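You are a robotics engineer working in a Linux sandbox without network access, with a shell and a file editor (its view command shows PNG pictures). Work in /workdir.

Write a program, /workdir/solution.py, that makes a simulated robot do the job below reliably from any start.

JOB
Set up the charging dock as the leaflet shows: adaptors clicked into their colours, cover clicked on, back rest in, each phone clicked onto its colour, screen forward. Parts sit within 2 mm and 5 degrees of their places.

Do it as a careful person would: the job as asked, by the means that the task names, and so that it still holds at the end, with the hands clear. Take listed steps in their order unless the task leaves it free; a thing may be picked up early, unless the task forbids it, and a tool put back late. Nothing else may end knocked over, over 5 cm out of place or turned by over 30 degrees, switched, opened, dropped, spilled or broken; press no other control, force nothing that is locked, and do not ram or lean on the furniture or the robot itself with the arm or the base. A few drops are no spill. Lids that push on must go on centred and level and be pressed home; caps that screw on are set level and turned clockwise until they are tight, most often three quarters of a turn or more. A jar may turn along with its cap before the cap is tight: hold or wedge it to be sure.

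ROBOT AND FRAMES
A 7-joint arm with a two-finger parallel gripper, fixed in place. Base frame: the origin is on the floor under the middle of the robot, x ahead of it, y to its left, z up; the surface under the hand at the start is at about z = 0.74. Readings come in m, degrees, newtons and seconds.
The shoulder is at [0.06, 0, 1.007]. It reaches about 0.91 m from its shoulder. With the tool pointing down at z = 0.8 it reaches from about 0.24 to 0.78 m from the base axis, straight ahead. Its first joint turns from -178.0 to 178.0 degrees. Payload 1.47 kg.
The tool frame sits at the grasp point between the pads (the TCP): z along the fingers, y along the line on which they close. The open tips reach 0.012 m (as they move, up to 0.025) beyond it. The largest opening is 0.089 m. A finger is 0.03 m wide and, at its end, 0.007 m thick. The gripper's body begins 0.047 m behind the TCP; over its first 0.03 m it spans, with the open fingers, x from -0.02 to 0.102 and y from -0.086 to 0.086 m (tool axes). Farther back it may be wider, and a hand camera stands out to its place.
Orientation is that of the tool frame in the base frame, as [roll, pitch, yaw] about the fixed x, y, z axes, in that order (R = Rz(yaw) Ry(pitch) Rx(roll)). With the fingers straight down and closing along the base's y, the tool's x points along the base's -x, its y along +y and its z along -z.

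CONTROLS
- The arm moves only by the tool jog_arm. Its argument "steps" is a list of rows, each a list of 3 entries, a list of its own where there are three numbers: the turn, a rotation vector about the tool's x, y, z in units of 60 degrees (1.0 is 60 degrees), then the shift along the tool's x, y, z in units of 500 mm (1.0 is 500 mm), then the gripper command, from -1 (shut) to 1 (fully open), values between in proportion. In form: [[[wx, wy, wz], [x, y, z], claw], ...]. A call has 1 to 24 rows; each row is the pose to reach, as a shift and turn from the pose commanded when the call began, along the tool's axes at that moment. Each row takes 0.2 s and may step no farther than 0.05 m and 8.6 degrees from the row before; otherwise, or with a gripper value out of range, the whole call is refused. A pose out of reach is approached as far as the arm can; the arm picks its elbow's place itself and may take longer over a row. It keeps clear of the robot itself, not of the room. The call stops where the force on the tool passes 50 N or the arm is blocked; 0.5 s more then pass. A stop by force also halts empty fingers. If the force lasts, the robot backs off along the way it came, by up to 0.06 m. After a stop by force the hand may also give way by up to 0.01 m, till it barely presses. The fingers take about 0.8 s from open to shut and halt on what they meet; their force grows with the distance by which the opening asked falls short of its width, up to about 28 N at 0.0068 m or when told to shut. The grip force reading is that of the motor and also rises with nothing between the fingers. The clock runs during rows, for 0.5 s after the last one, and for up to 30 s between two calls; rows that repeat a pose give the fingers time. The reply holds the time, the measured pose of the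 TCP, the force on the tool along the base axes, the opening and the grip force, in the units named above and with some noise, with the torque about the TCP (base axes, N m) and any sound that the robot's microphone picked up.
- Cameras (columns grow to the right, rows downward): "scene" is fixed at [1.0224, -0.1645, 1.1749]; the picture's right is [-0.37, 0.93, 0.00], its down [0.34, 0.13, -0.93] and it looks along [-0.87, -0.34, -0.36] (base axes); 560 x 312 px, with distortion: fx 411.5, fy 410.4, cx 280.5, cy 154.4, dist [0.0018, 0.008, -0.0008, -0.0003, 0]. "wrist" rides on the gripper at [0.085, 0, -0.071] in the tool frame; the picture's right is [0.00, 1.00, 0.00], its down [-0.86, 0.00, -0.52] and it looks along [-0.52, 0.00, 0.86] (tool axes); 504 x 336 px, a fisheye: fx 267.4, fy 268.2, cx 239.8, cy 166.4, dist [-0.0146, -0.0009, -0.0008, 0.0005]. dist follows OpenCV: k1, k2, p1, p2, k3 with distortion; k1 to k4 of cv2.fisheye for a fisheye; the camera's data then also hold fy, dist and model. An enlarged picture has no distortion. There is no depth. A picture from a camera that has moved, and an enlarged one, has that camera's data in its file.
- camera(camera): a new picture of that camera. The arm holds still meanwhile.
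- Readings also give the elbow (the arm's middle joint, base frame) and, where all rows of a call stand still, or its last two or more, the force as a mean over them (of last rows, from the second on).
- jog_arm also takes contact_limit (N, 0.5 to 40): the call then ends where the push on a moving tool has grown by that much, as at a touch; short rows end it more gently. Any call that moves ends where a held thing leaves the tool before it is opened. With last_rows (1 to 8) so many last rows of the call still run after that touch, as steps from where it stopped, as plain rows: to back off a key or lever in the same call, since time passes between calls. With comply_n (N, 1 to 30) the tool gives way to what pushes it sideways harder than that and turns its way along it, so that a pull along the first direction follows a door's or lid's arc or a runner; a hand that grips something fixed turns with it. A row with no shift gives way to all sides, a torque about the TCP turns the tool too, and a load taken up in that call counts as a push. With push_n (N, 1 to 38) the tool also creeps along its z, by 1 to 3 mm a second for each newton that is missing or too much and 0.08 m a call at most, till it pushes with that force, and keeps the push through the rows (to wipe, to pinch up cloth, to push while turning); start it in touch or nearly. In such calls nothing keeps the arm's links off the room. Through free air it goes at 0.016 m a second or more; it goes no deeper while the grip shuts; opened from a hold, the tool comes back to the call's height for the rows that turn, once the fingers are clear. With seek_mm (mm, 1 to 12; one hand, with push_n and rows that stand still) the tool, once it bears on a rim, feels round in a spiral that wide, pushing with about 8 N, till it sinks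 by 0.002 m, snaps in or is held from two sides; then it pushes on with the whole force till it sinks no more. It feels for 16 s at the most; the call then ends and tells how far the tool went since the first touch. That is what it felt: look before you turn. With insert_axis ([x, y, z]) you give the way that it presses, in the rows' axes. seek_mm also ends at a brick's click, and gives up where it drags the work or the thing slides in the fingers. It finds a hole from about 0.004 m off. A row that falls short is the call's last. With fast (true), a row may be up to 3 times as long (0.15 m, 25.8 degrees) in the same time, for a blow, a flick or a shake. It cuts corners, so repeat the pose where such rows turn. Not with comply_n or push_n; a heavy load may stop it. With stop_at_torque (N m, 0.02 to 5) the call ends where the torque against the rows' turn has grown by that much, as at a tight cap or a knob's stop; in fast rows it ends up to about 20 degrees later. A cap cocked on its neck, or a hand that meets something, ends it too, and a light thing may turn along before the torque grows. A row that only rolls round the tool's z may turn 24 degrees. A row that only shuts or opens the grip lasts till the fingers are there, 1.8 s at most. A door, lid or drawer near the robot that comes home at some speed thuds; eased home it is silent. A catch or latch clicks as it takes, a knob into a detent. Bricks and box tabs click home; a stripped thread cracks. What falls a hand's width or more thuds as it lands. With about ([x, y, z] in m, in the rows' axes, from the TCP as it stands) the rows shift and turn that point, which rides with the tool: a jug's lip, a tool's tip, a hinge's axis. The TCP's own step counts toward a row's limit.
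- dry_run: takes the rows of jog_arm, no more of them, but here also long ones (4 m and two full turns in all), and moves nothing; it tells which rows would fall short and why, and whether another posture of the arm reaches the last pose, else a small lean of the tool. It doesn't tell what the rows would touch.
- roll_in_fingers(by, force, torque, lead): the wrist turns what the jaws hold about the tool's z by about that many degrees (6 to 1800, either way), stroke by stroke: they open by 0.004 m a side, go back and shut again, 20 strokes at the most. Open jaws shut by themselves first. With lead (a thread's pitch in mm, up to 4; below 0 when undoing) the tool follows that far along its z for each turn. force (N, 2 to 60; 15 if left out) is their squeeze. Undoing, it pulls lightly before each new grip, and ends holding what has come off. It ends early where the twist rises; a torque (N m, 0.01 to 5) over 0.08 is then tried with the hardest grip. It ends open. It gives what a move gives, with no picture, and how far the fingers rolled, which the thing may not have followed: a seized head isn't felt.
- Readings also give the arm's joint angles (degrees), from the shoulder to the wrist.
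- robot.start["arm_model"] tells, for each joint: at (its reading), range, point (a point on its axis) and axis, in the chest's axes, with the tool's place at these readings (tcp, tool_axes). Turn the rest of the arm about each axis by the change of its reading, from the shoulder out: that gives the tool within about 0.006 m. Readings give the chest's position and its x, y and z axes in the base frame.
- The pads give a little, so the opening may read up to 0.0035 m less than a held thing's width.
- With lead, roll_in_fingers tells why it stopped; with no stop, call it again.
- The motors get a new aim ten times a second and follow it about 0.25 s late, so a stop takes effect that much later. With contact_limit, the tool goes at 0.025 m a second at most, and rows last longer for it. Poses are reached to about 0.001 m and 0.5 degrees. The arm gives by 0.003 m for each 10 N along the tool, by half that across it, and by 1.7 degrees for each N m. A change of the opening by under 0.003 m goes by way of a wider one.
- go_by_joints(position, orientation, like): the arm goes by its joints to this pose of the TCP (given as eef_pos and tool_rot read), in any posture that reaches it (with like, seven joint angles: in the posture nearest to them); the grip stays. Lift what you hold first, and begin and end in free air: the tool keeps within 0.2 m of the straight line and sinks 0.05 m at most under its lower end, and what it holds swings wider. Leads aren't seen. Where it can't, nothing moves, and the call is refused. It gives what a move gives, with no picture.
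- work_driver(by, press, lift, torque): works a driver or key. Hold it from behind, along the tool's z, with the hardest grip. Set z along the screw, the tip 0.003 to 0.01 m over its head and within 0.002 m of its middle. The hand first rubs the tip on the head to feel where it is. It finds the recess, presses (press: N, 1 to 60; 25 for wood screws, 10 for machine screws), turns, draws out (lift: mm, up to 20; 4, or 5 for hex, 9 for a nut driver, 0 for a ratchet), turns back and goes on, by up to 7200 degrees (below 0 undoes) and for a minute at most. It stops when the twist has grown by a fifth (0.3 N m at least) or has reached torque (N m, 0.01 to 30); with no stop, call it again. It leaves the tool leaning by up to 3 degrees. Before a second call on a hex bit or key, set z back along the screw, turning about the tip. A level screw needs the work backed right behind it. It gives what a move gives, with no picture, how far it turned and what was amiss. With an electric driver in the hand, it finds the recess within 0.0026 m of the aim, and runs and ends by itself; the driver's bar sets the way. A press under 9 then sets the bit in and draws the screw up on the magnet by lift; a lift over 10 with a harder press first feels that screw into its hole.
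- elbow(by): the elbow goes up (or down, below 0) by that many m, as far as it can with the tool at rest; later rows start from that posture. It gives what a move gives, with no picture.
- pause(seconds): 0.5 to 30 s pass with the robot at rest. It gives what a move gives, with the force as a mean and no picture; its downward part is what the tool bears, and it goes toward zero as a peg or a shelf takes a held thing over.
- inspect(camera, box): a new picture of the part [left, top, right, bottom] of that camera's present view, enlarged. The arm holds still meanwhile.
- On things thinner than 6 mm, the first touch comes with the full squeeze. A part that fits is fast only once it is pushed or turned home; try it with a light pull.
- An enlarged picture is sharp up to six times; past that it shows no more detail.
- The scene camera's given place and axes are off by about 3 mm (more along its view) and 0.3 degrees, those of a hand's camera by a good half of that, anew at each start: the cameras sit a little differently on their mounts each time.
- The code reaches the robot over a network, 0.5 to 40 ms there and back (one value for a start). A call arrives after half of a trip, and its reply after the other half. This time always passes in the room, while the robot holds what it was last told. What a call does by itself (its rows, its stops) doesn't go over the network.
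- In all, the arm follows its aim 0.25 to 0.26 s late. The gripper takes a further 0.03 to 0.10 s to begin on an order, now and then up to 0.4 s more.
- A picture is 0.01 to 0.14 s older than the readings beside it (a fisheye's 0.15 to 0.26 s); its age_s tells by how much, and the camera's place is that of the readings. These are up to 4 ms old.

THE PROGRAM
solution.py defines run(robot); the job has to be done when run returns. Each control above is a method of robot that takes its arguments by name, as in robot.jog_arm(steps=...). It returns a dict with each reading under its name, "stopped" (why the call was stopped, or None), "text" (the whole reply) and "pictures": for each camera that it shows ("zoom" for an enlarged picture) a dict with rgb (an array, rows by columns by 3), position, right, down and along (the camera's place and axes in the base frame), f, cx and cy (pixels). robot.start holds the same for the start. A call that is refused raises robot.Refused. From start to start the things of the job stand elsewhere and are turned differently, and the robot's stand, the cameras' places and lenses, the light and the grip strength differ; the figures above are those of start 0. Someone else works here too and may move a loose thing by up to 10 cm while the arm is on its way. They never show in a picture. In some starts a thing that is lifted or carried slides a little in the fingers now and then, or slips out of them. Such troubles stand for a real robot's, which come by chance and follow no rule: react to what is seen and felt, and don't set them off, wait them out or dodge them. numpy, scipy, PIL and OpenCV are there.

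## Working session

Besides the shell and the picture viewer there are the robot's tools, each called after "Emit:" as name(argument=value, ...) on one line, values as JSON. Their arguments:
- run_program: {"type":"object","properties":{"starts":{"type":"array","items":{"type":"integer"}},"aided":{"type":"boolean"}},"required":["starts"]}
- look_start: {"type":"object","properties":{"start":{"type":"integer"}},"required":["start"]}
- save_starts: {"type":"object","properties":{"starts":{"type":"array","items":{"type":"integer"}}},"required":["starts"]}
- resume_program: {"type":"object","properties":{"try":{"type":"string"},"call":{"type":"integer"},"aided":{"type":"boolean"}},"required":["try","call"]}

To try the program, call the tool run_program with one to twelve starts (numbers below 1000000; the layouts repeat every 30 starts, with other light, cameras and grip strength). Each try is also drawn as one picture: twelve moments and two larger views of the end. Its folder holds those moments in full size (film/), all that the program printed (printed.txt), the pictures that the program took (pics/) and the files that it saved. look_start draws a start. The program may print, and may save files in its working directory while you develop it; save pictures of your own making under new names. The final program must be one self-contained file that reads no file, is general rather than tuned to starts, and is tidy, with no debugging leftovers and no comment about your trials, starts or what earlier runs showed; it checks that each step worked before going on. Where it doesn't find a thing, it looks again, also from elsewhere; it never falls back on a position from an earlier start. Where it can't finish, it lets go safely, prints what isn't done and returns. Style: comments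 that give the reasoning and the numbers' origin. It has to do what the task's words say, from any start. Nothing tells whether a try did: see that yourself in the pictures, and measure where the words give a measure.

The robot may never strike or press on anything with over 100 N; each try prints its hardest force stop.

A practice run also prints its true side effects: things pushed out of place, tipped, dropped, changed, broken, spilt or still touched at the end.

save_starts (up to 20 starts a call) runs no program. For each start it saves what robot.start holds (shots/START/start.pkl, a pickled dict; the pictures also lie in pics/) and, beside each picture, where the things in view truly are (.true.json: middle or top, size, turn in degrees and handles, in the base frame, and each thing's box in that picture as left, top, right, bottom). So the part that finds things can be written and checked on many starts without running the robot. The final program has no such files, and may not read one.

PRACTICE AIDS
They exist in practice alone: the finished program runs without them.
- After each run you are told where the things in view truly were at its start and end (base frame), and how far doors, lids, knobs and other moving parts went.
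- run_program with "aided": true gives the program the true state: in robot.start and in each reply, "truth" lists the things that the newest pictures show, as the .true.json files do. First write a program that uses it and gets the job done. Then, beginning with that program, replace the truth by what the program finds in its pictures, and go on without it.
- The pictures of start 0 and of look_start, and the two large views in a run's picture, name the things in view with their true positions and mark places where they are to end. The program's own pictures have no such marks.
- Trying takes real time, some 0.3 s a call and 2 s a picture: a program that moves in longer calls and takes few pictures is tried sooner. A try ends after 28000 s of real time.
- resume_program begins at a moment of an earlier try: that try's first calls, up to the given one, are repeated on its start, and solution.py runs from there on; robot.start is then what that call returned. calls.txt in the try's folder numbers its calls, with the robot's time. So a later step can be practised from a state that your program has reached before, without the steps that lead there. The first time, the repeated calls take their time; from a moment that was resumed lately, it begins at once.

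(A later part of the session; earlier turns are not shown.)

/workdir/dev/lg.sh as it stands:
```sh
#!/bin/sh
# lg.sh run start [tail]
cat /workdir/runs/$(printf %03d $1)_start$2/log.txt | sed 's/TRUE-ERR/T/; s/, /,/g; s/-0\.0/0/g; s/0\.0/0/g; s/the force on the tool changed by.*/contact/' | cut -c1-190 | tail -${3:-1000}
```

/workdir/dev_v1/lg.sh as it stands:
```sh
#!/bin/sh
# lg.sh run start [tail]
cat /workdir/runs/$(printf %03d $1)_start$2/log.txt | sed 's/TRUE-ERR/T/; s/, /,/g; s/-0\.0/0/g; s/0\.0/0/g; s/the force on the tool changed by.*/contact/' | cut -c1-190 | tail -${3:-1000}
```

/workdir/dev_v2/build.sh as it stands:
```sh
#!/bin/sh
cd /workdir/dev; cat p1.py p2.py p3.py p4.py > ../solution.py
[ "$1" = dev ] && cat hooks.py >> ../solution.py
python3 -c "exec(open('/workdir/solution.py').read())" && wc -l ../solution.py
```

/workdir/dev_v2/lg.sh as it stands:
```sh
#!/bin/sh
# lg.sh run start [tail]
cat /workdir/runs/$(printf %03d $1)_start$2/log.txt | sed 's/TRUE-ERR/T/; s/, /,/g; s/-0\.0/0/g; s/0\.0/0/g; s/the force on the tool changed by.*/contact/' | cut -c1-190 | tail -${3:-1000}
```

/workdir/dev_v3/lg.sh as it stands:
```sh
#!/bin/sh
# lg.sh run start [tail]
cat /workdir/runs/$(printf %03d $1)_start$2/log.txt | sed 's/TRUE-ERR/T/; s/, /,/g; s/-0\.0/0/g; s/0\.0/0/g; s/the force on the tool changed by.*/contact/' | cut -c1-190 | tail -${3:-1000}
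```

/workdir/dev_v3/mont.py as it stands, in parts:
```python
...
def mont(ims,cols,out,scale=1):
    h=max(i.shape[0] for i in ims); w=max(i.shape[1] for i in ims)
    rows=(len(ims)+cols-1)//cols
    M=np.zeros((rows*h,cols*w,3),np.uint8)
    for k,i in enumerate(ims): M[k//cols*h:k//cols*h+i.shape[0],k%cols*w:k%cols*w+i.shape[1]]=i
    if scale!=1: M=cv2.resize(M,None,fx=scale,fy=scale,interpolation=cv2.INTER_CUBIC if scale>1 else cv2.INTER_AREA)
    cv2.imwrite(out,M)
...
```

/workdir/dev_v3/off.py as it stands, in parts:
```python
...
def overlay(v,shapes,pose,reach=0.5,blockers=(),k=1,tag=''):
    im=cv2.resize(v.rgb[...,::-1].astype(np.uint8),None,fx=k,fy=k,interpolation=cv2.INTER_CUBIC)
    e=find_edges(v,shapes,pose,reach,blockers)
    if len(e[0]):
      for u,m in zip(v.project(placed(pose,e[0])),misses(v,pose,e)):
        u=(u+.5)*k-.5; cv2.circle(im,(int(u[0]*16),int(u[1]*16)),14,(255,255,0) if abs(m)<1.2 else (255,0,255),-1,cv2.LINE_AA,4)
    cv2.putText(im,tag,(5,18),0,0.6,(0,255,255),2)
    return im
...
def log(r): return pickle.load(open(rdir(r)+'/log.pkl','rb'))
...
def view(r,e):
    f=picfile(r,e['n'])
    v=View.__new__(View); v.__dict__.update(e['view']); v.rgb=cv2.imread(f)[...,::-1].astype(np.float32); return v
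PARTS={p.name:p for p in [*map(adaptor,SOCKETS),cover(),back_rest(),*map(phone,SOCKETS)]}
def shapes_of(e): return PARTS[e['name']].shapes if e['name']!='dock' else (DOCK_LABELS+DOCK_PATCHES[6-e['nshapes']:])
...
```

```bash
cd /workdir; sh dev/lg.sh 51 26 | sed -n '/PICK green phone/,$p' | cut -c1-200 | head -22; echo ...; sh dev/lg.sh 51 26 12 | cut -c1-200; echo; sh dev/lg.sh 51 20 | sed -n '/PICK dark/,/LOCATED/p' | cut -c1-170|head -12; echo; sh dev/lg.sh 51 18 | sed -n '/PICK white/,/PICK blue ph/p' | cut -c1-150 | head -30
```

```text
[335] PICK green phone [196.0,-87.0,40,0.1,0,0] tips [0,0,19.0] w 10.6 26.6 polar [463.0,13.0,856.0,-77.0,0,0]
  [341] measure green phone share 0.93 d [-0.7,-1.7,0,-0.1,0,0] T [0.4,0,-0.3,0,0,0.3] tilt 0
    [350] creep True [-0.5,0.3,1.0] [0.2,0,0.1]
[351] PLACE green phone w 10.8
  [354] hold green phone [0,0,0,0,0,0,0,21,0,25,29,33,33,27] best [0,0,-33.7,0,0.1,0] used [0,0,0,0,0,0] T [-13.1,0.9,33.6] tilt 20 vs 0
    [355] stopped in row 2: contact
green phone,attempt 1: the arm was stopped on its way
[356] PLACE green phone w 10.8
  [359] hold green phone [0,0,4,0,4,0,4,24,23,0,9,9,25,20] best [-0.2,-0.1,-35.6,0.1,0.1,0] used [0,0,0,0,0,0] T [-13.3,-3.8,33.5] tilt 20 vs 0
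    [363] heard: pop
    [364] stopped in row 2: contact
green phone,attempt 2: the arm was stopped on its way
[365] PLACE green phone w 10.6
  [368] hold green phone [0,0,0,0,0,4,25,26,28,5,4,0,10,35] best [0.1,-0.2,-39.4,-0.1,0.2,0] used [0,0,0,0,0,0] T [-13.5,-0.9,34.2] tilt 21 vs 0
    [370] stopped in row 2: contact
green phone,attempt 3: the arm was stopped on its way
[371] PLACE green phone w 10.6
  [374] hold green phone [0,0,0,0,0,0,31,31,29,0,0,0,40,40] best [-0.2,0,-36.0,0,0.4,0] used [0,0,0,0,0,0] T [-13.1,-0.5,34.1] tilt 20 vs 0
    [376] stopped in row 3: contact
green phone,attempt 4: the arm was stopped on its way
[377] PLACE green phone w 10.6
  [380] hold green phone [0,0,0,0,0,0,33,33,32,0,0,9,40,40] best [-0.2,-0.2,-36.0,0,0.3,0.1] used [0,0,0,0,0,0] T [-13.3,-0.3,34.7] tilt 20 vs 0
...
  [436] hold green phone [0,0,0,0,0,0,0,23,24,26,32,36,35,0] best [0.4,-0.3,-33.3,-0.1,-0.2,0.1] used [0,0,0,0,0,0] T [-14.5,0.8,34.5] tilt 19 vs 0
    [438] stopped in row 2: contact
green phone,attempt 14: the arm was stopped on its way
[439] PLACE green phone w 10.5
  [442] hold green phone [0,0,0,4,0,0,25,21,20,24,32,36,35,0] best [0.4,0,-33.4,0,-0.2,0] used [0,0,0,0,0,0] T [-14.7,0.5,34.0] tilt 19 vs 0
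    [444] stopped in row 3: contact
green phone,attempt 15: the arm was stopped on its way
Gave up. green phone: no success in 15 attempts
Not fitted: green phone,red phone
[444] SETDOWN w 10.5
    [450] stopped in row 23: contact
calls 453 real 865

[166] PICK dark cover [-31.7,-166.6,-18.7,3.8,-0.8,39.6] tips [0,0,-4.0] w 40 56.0 polar [464.0,37.0,773.0,-93.0,-3.0,-2.0]
  [170] measure dark cover share 0.97 d [-0.7,0.1,0.2,-1.3,-0.7,0.5] T [-0.1,-0.3,0.2,2.0,-2.7,0.4] tilt 4
    [176] creep True [0,0.1,-0.2] [-0.2,0.1,0]
[177] PLACE dark cover w 39.8
dark cover,attempt 1: it is not between the fingers
  [186] measure_dock dock share 1.00 d [0.4,0.8,0,0,0,0] T [-0.5,0.2,-0.3,0,0,0.3] tilt 0
[208] LOCATED dark cover views [191,196,202,208] [-31.4,-166.6,-18.6,3.3,-1.6,39.7] shares [0.96,0.95,0.91,0.88] T [0.2,0,0.1,2.5,-2.6,-0.1] tilt 4 6s
[208] PICK dark cover [-31.4,-166.6,-18.6,3.3,-1.6,39.7] tips [0,0,-4.0] w 40 56.0 polar [464.0,37.0,773.0,-93.0,-3.0,-3.0]
  [214] measure dark cover share 0.97 d [0.3,0,0,-0.8,-0.2,-0.1] T [0.4,0,0.1,1.7,-2.8,-0.2] tilt 4
    [222] creep True [-0.1,0,-0.4] [-0.1,0,-0.2]
[223] PLACE dark cover w 40
  [226] hold dark cover [92,85,22,15] best [-0.4,-0.2,0.2,0,0.1,0] used [0,0,0,0,0,0] T [0.7,-0.3,-0.1,1.8,-2.8,0] tilt 4

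[385] PICK white back rest [0.1,97.8,12.0,0.1,-0.1,0] tips [-32.0,0,-4.0] w 4.0 20 polar [683.0,-71.0,805.0,-71.0,0,0]
  [392] measure white back rest share 1.00 d [-0.9,0,0,0,0,0.1] T [0,-0.1,0.2,0.1,-0.1,-0.2] tilt 0
    [399] creep True [0.6,0,0.5] [0,0.2,0]
[400] PLACE white back rest w 4.0
  [403] hold white back rest [90,88,0,0,0,0,0,0,0,0,0,0,0,0] best [-0.1,-0.5,-0.4,0.1,0,-0.2] used [0,0,0,0,0,0] T [-0.2,0.5,-0.4,-0.3,-0.1,-0.2] tilt
  [407] hold white back rest [0,0,0,0,0,0,0,0,0,0,0,0,0,0] best [0,-0.3,-0.1,0.2,0.5,-0.1] used [0,0,0,0,0,0] T [0.4,0,3.5,0.1,0,-0.2] tilt 3
  [408] measure_dock dock share 1.00 d [0,0.3,0,0,0,0] T [0,-0.2,0.1,0,0,-0.2] tilt 0
    [413] creep True [-0.5,0.3,-0.8] [-0.2,-0.2,-0.2]
    [414] nudge [0,0,0] off [-0.4,0,14.2,0.2,-0.2,0.2] F [-0.6,0.8,0]
    [415] stopped in row 4: contact
    [416] nudge [0,0,-2.5] off [-0.2,0.1,11.7,0.3,-0.8,0.2] F [-1.4,0.6,1.5]
    [417] nudge [0,0,-2.5] off [-0.3,0.5,10.2,0.2,-0.8,0.1] F [-0.7,0.2,3.1]
    [418] nudge [0,0,-2.5] off [-0.3,0.4,9.8,0.3,-0.7,0] F [-0.4,0,5.0]
    [419] nudge [0,0,-2.5] off [-0.4,0.3,9.3,0.1,-0.7,0] F [0.7,-2.8,10.1]
    [420] nudge [0,0,2.7] off [-0.2,0.1,9.1,0.2,-0.7,0.1] F [-0.4,-1.0,6.6]
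white back rest,attempt 1: it did not go home
[421] PLACE white back rest w 4.0
  [424] hold white back rest [0,0,0,0,0,0,0,0,0,0,0,0,14,0] best [-0.2,-0.5,-35.8,0,0.1,0.1] used [0,0,0,0,0,0] T [-0.3,0.4,4.8,0.1,0,-0.5] tilt 3
  [429] hold white back rest [0,0,0,0,0,0,0,0,0,0,0,0,0,0] best [0.1,-0.2,-0.1,0.2,0.3,-0.1] used [0,0,0,0,0,0] T [-0.4,-0.1,4.3,0,0.1,0] tilt 3
  [430] measure_dock dock share 1.00 d [-0.1,-0.3,0,0,0,-0.1] T [-0.2,-0.4,0.1,0,0,-0.2] tilt 0
    [435] creep True [0.1,-0.1,0.2] [0,0,-0.2]
    [436] nudge [0,0,0] off [0,-0.2,27.4,0,0.1,0.2] F [0.1,0,-0.6]
    [437] stopped in row 13: contact
    [438] nudge [0,0,-2.5] off [0.1,0.2,9.4,0.3,-0.6,0.2] F [-0.7,1.4,2.7]
    [439] nudge [0,-0.1,-2.5] off [0.4,0.6,9.1,0.2,-0.7,0.1] F [1.2,-1.2,7.5]
    [440] nudge [0,0.1,-2.5] off [0.5,0.5,8.7,0.1,-0.6,0.1] F [1.6,-3.0,9.5]
    [441] nudge [0,0,2.7] off [0.2,0.2,6.4,0.2,-0.7,0.2] F [-0.3,0.4,4.2]
    [442] stopped in row 2: it sank and bears again,or is held from two sides; the commanded pose is now the measured o
    [444] nudge [0,0,0.4] off [-0.6,0.3,2.0,0,0.5,-0.1] F [0.8,-0.2,2.9]
[447] PICK blue phone [232.2,-8.8,40,0.5,0,0.7] tips [0,0,19.0] w 10.6 26.6 polar [539.0,-95.0,856.0,-95.0,0,0]
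```

```bash
cd /workdir
cat > dev/t8.py <<'E'
exec(open('/workdir/dev/off.py').read())
import collections
S=collections.defaultdict(list)
for s in (15,16,17,18,19,20,21,22,23,24,27):
    L=log(f'51s{s}'); by=collections.defaultdict(list)
    for e in L['fits']:
        if e['who'] in ('measure_hold','<listcomp>'): by[e['n'],e['name']].append(e['share'])
    last=None
    for (n,name),sh in by.items():
        S[PARTS[name].kind,'stage' if last==name else 'lift'].append(int(100*max(sh))); last=name if last!=name else None
for k,v in S.items(): print(k,sorted(v))
ims=[]
for r,n in (('51s26',354),('51s18',403),('51s18',407)):
    e=next(e for e in log(r)['fits'] if e['n']==n); ims.append(overlay(view(r,e),shapes_of(e),e['guess'],1))
mont(ims,4,'/workdir/dev/a.png',0.8)
E
python3 dev/t8.py; sh dev/lg.sh 51 20 | grep -n "^    \[17[6-9]\]\|\[18[0-2]\]"; sed -n '177,182p' runs/051_start20/calls.txt
```

```text
('adaptor', 'lift') [34, 43, 46, 48, 48, 49, 49, 49, 49, 49, 50, 50, 50, 51, 54, 54, 54, 55, 55, 57, 60, 61, 61, 62, 62, 63, 63, 63, 64, 68, 70, 74, 79, 80]
('adaptor', 'stage') [26, 27, 29, 32, 40, 42, 44, 45, 45, 49, 50, 51, 51, 52, 53, 53, 53, 54, 55, 56, 56, 57, 57, 59, 61, 61, 68, 69, 70, 74, 77, 80, 84]
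('cover', 'lift') [63, 81, 87, 89, 92, 94, 96, 97, 97, 98, 99, 100]
('cover', 'stage') [82, 87, 87, 90, 91, 92, 92, 94, 95, 95, 100]
('back rest', 'lift') [14, 71, 79, 81, 83, 83, 85, 85, 86, 87, 88, 90]
('back rest', 'stage') [0, 0, 87, 90, 91, 91, 93, 94, 95, 96, 97, 98]
('phone', 'lift') [61, 61, 65, 73, 76, 76, 87, 87, 88, 88, 88, 89, 89, 89, 90, 90, 90, 90, 90, 91, 91, 91, 91, 91, 92, 92, 93, 93, 93, 93, 96, 96, 97]
('phone', 'stage') [71, 72, 75, 76, 76, 77, 77, 78, 79, 79, 80, 80, 80, 81, 81, 82, 83, 83, 84, 84, 84, 84, 84, 85, 85, 85, 85, 86, 86, 86, 86, 86, 87]
73:    [176] creep True [0,0.1,-0.2] [-0.2,0.1,0]
177 206.3 s jog_arm
178 207.6 s jog_arm
179 208.7 s pause
180 208.7 s inspect
181 210.1 s jog_arm
182 211.2 s pause
```

View /workdir/dev/a.png

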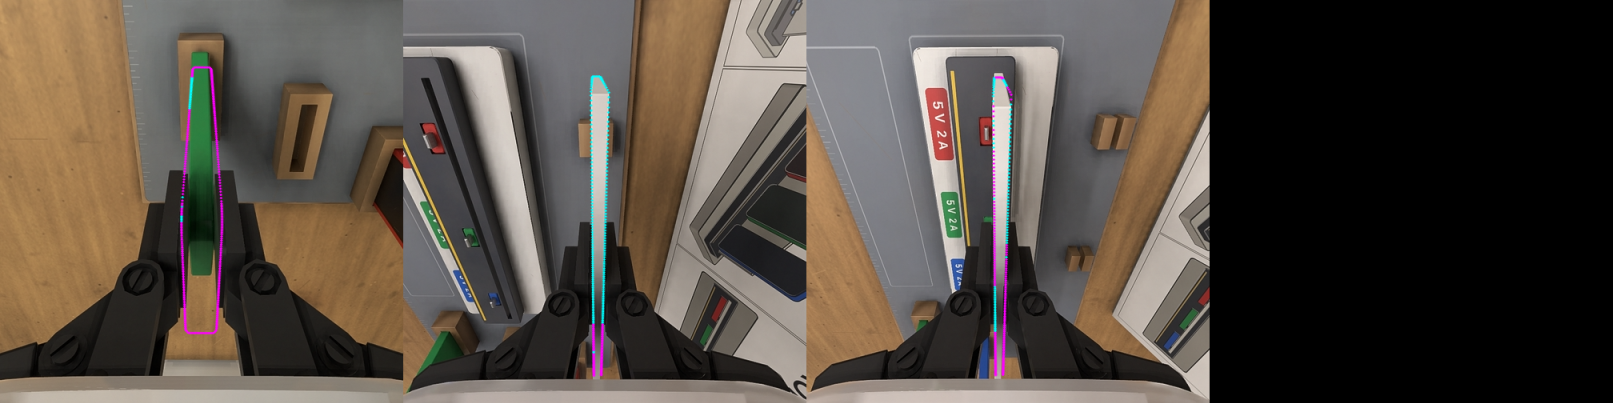

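```bash
cd /workdir; wc -l dev/p*.py; cat dev/build.sh; cat dev/p1.py
```

```text
  354 dev/p1.py
  249 dev/p2.py
  189 dev/p3.py
  726 dev/p4.py
   62 dev/plan.py
   18 dev/plan2.py
 1598 total
#!/bin/sh
# build.sh [dev [script.py|-] [RUNsSTART:call]]
cd /workdir/dev; cat p1.py p2.py p3.py p4.py > ../solution.py
[ "$1" = dev ] && cat hooks.py >> ../solution.py
[ -n "$2" -a "$2" != - ] && cat $2 >> ../solution.py
[ -n "$3" ] && python3 - "$3" >> ../solution.py <<'P'
import sys,base64
exec(open('/workdir/dev/off.py').read())
r,n=sys.argv[1].split(':'); S=dict(log(r)['snap'][int(n)],n=int(n)); print('_STATE=%r'%base64.b64encode(pickle.dumps(S)))
P
python3 -c "exec(open('/workdir/solution.py').read())" && wc -l ../solution.py
"""Sets up the charging dock: adaptors, cover, back rest, phones, in the leaflet's order.

The dock's printed marks calibrate the hand camera. Each part is then found in pictures, gripped
across its thickness, measured again between the fingers, and lowered onto the freshly measured
dock under a force guard. A click and a last look tell that it is home.

Lengths are in mm, angles in degrees, forces in N; poses are 4 x 4 matrices. The dock's frame
lies in the middle of its top: x from the red to the blue socket, y to the back, z up. A part's
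frame lies in the middle of its body, with the same axes once it is fitted.
"""
import contextlib
import itertools
import re
from dataclasses import dataclass, replace

import cv2
import numpy as np
from numpy.linalg import inv, norm
from scipy.ndimage import gaussian_filter1d, map_coordinates
from scipy.optimize import least_squares
from scipy.spatial.transform import Rotation


class Setback(Exception):
    """A step did not work; it may work when it is begun afresh."""


# ---------------------------------------------------------------------------- geometry

def shift(x=0.0, y=0.0, z=0.0):
    pose = np.eye(4)
    pose[:3, 3] = x, y, z
    return pose


def turn(x=0.0, y=0.0, z=0.0):
    pose = np.eye(4)
    pose[:3, :3] = Rotation.from_rotvec([x, y, z], degrees=True).as_matrix()
    return pose


def moved(pose, by):
    """The pose after a shift by[:3] and a turn by[3:] in its own axes."""
    return pose @ shift(*by[:3]) @ turn(*by[3:])


def offset(pose, other):
    """The shift and turn, in the axes of pose, that lead to the other pose."""
    step = inv(pose) @ other
    return np.r_[step[:3, 3], Rotation.from_matrix(step[:3, :3]).as_rotvec(degrees=True)]


def placed(pose, points):
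    return np.asarray(points, float) @ pose[:3, :3].T + pose[:3, 3]


def heading(vector):
    return np.degrees(np.arctan2(vector[1], vector[0]))


def tilt(pose):
    return np.degrees(np.arccos(np.clip(pose[2, 2], -1, 1)))


def wrapped(angle):
    return (angle + 180) % 360 - 180


def box(pose, low, high):
    """A box from corner to corner in the frame of pose, as (its middle's pose, half sizes)."""
    low, high = np.array(low, float), np.array(high, float)
    return pose @ shift(*(low + high) / 2), (high - low) / 2


def gaps(poses, halves, other):
    """How far each of these boxes stays from the other one, by separating axes."""
    rel = inv(other[0]) @ poses
    own = rel[:, :3, :3].transpose(0, 2, 1)
    fixed = np.broadcast_to(np.eye(3), own.shape)
    crossed = np.cross(own[:, :, None], fixed[:, None]).reshape(-1, 9, 3)
    axes = np.concatenate([own, fixed, crossed], axis=1)
    length = norm(axes, axis=2)
    apart = (np.abs(np.einsum("nak,nk->na", axes, rel[:, :3, 3])) - np.abs(axes) @ other[1]
             - np.einsum("nak,nk->na", np.abs(axes @ rel[:, :3, :3]), halves))
    return np.where(length > 0.05, apart / np.maximum(length, 0.05), -np.inf).max(axis=1)


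# ---------------------------------------------------------------------------- the hand's shape

FINGER_HALF_WIDTH = 15.0
FULL_OPENING = 89.0


def tip_reach(opening):
    """How far the tips stand beyond the TCP; the fingers swing on an arc (measured by touch)."""
    return float(np.interp(opening, [20, 40, 60, 89], [25.3, 23.9, 21.2, 12.4]))


def hand_boxes(opening):
    """Wrist, plug, camera, body, fingers and knuckles in the tool frame, after the data sheet,
    pictures and touch."""
    tool, tip, pad = np.eye(4), tip_reach(opening), opening / 2
    boxes = [box(tool, (-40, -58, -300), (40, 58, -77)),
             box(tool, (-58, -22, -130), (-30, 22, -82)),
             box(tool, (20, -18, -135), (110, 18, -63)),
             box(tool, (-20, -55, -77), (26, 55, -47))]
    for side in (tool, turn(z=180)):
        boxes += [box(side, (-15, pad, tip - 7), (15, pad + 7.5, tip)),
                  box(side, (-15, pad, tip - 42), (15, pad + 14, tip - 7)),
                  box(side, (-19, pad + 2, tip - 62), (19, pad + 24, tip - 34)),
                  box(side, (-19, pad + 8, -77), (19, max(pad + 42, 62), tip - 50))]
    return boxes


# ---------------------------------------------------------------------------- pictures

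class View:
    """A picture and its camera. A hand camera's view also knows the tool that carried it."""

    def __init__(self, picture, tool=None, mount=None, opening=0.0):
        self.rgb = np.asarray(picture["rgb"], np.float32)[..., :3]
        self.size = np.array(self.rgb.shape[1::-1])
        self.focal = np.array([picture["f"], picture.get("fy", picture["f"])], float)
        self.centre = np.array([picture["cx"], picture["cy"]], float)
        self.fisheye = picture.get("model") == "fisheye"
        self.dist = np.array(picture.get("dist", np.zeros(5)), float)
        self.tool, self.mount, self.opening = tool, mount, opening
        self.given = shift(*np.multiply(picture["position"], 1000))
        axes = np.column_stack([picture["right"], picture["down"], picture["along"]])
        self.given[:3, :3] = Rotation.from_matrix(axes).as_matrix()

    @property
    def pose(self):
        return self.given if self.tool is None else self.tool @ self.mount

    def per_mm(self, pose):
        return self.focal[0] / norm(pose[:3, 3] - self.pose[:3, 3])

    def project(self, points):
        x, y, z = placed(inv(self.pose), points).T
        if self.fisheye:
            off_axis = np.hypot(x, y) + 1e-9
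            angle = np.arctan2(off_axis, z)
            scale = angle * np.polyval([*self.dist[::-1], 1], angle ** 2) / off_axis
        else:
            z = np.maximum(z, 1.0)
            squared = np.minimum((x * x + y * y) / z ** 2, 2.0)
            scale = (1 + self.dist[0] * squared + self.dist[1] * squared ** 2) / z
        return np.column_stack([x * scale, y * scale]) * self.focal + self.centre

    def on_level(self, pixels, z):
        """Where the rays of these pixels meet the level z."""
        flat = ((np.atleast_2d(pixels) - self.centre) / self.focal)[None]
        undistort = cv2.fisheye.undistortPoints if self.fisheye else cv2.undistortPoints
        flat = undistort(flat, np.eye(3), self.dist).reshape(-1, 2)
        rays = np.column_stack([flat, np.ones(len(flat))]) @ self.pose[:3, :3].T
        eye = self.pose[:3, 3]
        return eye + rays * ((z - eye[2]) / np.minimum(rays[:, 2], -1e-3))[:, None]

    def sees(self, points, blockers=()):
        """Which points lie in the picture, with neither the hand nor a blocker in the way."""
        pixels = self.project(points)
        seen = np.all((pixels > 3) & (pixels < self.size - 4), axis=1)
        if self.tool is not None:
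            in_sight = hand_boxes(self.opening + 0.8)[3:]
            blockers = [*blockers, *((self.tool @ at, half) for at, half in in_sight)]
        for at, half in blockers:
            eye = placed(inv(at), self.pose[:3, 3])
            ray = placed(inv(at), points) - eye + 1e-9
            ends = np.sort([(-half - eye) / ray, (half - eye) / ray], axis=0)
            enters, leaves = ends[0].max(axis=1), ends[1].min(axis=1)
            seen &= ~((enters < leaves) & (enters < 1) & (leaves > 0))
        return seen

    def sample(self, pixels):
        rows_cols = [pixels[..., 1], pixels[..., 0]]
        return np.stack([map_coordinates(self.rgb[..., k], rows_cols, order=1, mode="nearest")
                         for k in range(3)], axis=-1)


def strength(rgb, look):
    """How much colours have a look, scaled so that the things with it reach about 1 and the
    wood, the grey board and white stay near 0. Ratios, so that the exposure hardly matters."""
    r, g, b = rgb[..., 0], rgb[..., 1], rgb[..., 2]
    total = r + g + b + 40
    if look == "red":
        return (r - g - np.abs(g - b)) / total / 0.34
    if look == "green":
        return (g - np.maximum(r, b)) / total / 0.17
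    if look == "blue":
        return (b - np.maximum(r, g)) / total / 0.21
    if look == "yellow":
        return (np.minimum(r, g) - b - np.abs(r - g) / 2) / total / 0.2
    if look == "white":
        return np.log(rgb.min(axis=-1) + 15) / 0.6
    return -np.log(total) / 0.6


def blobs(view, look, level=0.45, least=4, known=()):
    """The convex outlines of the regions whose strength of that look passes the level, without
    the known things, each given by points round it."""
    mask = (strength(cv2.GaussianBlur(view.rgb, (0, 0), 0.6), look) > level).astype(np.uint8)
    for points in known:
        hull = cv2.convexHull(np.round(view.project(points)).astype(np.int32))
        cv2.fillConvexPoly(mask, hull, 0)
        cv2.polylines(mask, [hull], True, 0, 3)
    mask = cv2.morphologyEx(mask, cv2.MORPH_CLOSE, np.ones((3, 3), np.uint8))
    count, labels, stats, _ = cv2.connectedComponentsWithStats(mask)
    return [cv2.convexHull(np.argwhere(labels == k)[:, ::-1].astype(np.float32))[:, 0]
            for k in range(1, count) if stats[k, cv2.CC_STAT_AREA] >= least]


def middle(outline):
    return (outline.min(axis=0) + outline.max(axis=0)) / 2


# ---------------------------------------------------------------------------- models of edges

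class Mark:
    """A flat rectangle on a part: a printed field or the rim of a hole. It faces up in the frame
    `face`. look is that of its inside (None: any change). It counts only in searches of at most
    `within` mm, as it could be mistaken for a neighbouring edge in wider ones."""

    def __init__(self, centre, half, corner, look, sides="+x -x +y -y", within=np.inf, face=np.eye(4)):
        frame, points, tangents = face @ shift(*centre), [], []
        for side in sides.split():
            across = "xy".index(side[1])
            along, sign = np.eye(3)[1 - across], 1 if side[0] == "+" else -1
            span = half[1 - across] - corner
            for t in np.linspace(-span, span, int(np.clip(span, 5, 50))):
                points.append(sign * half[across] * np.eye(3)[across] + t * along)
                tangents.append(along)
        self.points, self.tangents = placed(frame, points), placed(face, tangents)
        self.centre, self.normal, self.look, self.within = frame[:3, 3], frame[:3, 2], look, within

    def outline(self, view, pose):
        facing = (placed(inv(pose), view.pose[:3, 3]) - self.centre) @ self.normal > 0
        return (self.points, self.tangents) if facing else (np.empty((0, 3)), np.empty((0, 3)))


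class Solid:
    """A box with the edges along `axis` rounded and the others bevelled, seen by its outline."""

    def __init__(self, centre, half, axis, corner, bevel, look, within=np.inf):
        self.centre, self.look, self.within = np.array(centre, float), look, within
        angles = np.radians(np.repeat([0, 90, 180, 270], 5) + np.tile(np.linspace(0, 90, 5), 4))
        quadrant = np.repeat([[1, 1], [-1, 1], [-1, -1], [1, -1]], 5, axis=0)
        core = quadrant * (np.delete(half, axis) - corner)
        ring = np.column_stack([np.cos(angles), np.sin(angles)])
        self.points = self.centre + np.vstack([
            np.insert(core + (corner - inset) * ring, axis,
                      sign * (half[axis] - bevel + inset), axis=1)
            for sign in (-1, 1) for inset in (0, bevel)])

    def outline(self, view, pose):
        eye = placed(inv(view.pose) @ pose, self.points)
        flat = (eye[:, :2] / np.maximum(eye[:, 2:], 1) * view.focal).astype(np.float32)
        hull = cv2.convexHull(flat, returnPoints=False)[:, 0]
        hull = np.append(hull, hull[0])
        run = np.r_[0, np.cumsum(norm(np.diff(flat[hull], axis=0), axis=1) + 1e-6)]
        at = np.linspace(0, run[-1], int(np.clip(run[-1] / 2, 24, 600)), endpoint=False)
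        side = np.searchsorted(run, at, side="right") - 1
        first, second = self.points[hull[side]], self.points[hull[side + 1]]
        share = ((at - run[side]) / np.diff(run)[side])[:, None]
        return first + share * (second - first), (second - first) / norm(second - first, axis=1)[:, None]


def find_edges(view, shapes, pose, reach, blockers=()):
    """Searches across the model's visible outlines, up to reach mm each way, for the true edges.
    Gives the model's points, the pixels found for them (nan if none) and the search directions."""
    found = [(np.empty((0, 3)), np.empty((0, 2)), np.empty((0, 2)))]
    for shape in shapes:
        if reach > shape.within:
            continue
        points, tangents = shape.outline(view, pose)
        seen = view.sees(placed(pose, points), blockers)
        if not seen.any():
            continue
        points, tangents = points[seen], tangents[seen]
        world = placed(pose, points)
        pixels = view.project(world)
        along = view.project(placed(pose, points + 0.05 * tangents)) - pixels
        along /= norm(along, axis=1)[:, None] + 1e-12
        out = along[:, ::-1] * [1, -1]
        inside = view.project(placed(pose, [shape.centre]))
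        out *= np.sign(np.sum(out * (pixels - inside), axis=1))[:, None]

        span = max(2.0, reach * view.focal[0] / np.median(norm(world - view.pose[:3, 3], axis=1)))
        steps = np.arange(-round(2 * span) - 8, round(2 * span) + 9) / 2
        line = pixels[:, None] + steps[None, :, None] * out[:, None]
        colours = np.mean([view.sample(line + k * along[:, None]) for k in (-1, 0, 1)], axis=0)
        slope = gaussian_filter1d(colours, 1.8, axis=1, order=1)
        if shape.look is None:
            drop = norm(slope, axis=2) / (gaussian_filter1d(colours.mean(axis=2), 4, axis=1) + 30)
        else:
            drop = -gaussian_filter1d(strength(colours, shape.look), 2.2, axis=1, order=1)
        nearness = (np.abs(steps) <= span) / (1 + 0.7 * (steps / span) ** 2)
        best = np.argmax(drop * nearness, axis=1)
        rows = np.arange(len(best))

        # The look tells which edge it is; the plain colour change places it without bias.
        change = colours[rows, np.maximum(best - 5, 0)] - colours[rows, np.minimum(best + 5, len(steps) - 1)]
        steep = -np.einsum("nsk,nk->ns", slope, change)
        close = np.abs(np.arange(len(steps)) - best[:, None]) <= 3
        peak = np.clip(np.argmax(np.where(close, steep, -np.inf), axis=1), 1, len(steps) - 2)
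        before, top, after = (steep[rows, peak + k] for k in (-1, 0, 1))
        between = np.clip((before - after) / (2 * (before - 2 * top + after) - 1e-9), -1, 1)
        edge = pixels + out * (steps[peak] + between / 2)[:, None]
        edge[drop[rows, best] < 0.02] = np.nan
        found.append((points, edge, out))
    return [np.vstack(column) for column in zip(*found)]


def misses(view, pose, edges):
    """How many pixels the model's points lie from the edges found for them."""
    points, pixels, out = edges
    return np.sum((view.project(placed(pose, points)) - pixels) * out, axis=1)


def robust_solve(errors, start, spread, scale, noise):
    """Least squares with Cauchy weights on errors(x) (pixels, each uncertain by noise; nan is
    left out), with x held to 0 +- spread."""
    x, spread = np.array(start, float), np.array(spread, float)
    for _ in range(5):
        now = errors(x)
        use = np.isfinite(now)
        slopes = np.column_stack([(errors(x + 0.01 * e) - now)[use] / 0.01 for e in np.eye(len(x))])
        weighted = slopes.T / (1 + (now[use] / scale) ** 2) / noise ** 2
        x -= np.linalg.solve(weighted @ slopes + np.diag(spread ** -2),
                             weighted @ now[use] + x * spread ** -2)
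    return x


def fit(views, shapes, guess, spread, reaches, blockers=()):
    """The pose near the guess (within about spread, per axis) that lays the shapes on the
    pictures' edges, and the share of their visible outline that then lies on an edge."""
    x = np.zeros(6)
    for reach in reaches:
        edges = [find_edges(v, shapes, moved(guess, x), reach, blockers) for v in views]

        def errors(by):
            return np.concatenate([misses(v, moved(guess, by), e) for v, e in zip(views, edges)])

        per_mm = np.mean([view.per_mm(guess) for view in views])
        # An edge's points err together, so the whole outline counts as four measurements.
        noise = np.hypot(0.3, 0.08 * per_mm) * np.sqrt(len(errors(x)) / 4 + 1)
        x = robust_solve(errors, x, spread, max(0.6, reach * per_mm / 4), noise)
    # Several views agree with each other only as well as the camera's place is known.
    hits = np.abs(errors(x)) < max(1.0, (0.25 if len(views) == 1 else 0.6) * per_mm)
    # A long part's sides also match when it lies further along, so its cross edges count apart.
    out = np.vstack([found[2] for found in edges])
    sides = np.abs(out @ np.linalg.eigh(out.T @ out)[1][:, 1]) > 0.7
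    share = min(hits[sides].sum() / max(sides.sum(), 20), hits[~sides].sum() / max((~sides).sum(), 3))
    return moved(guess, x), share
```

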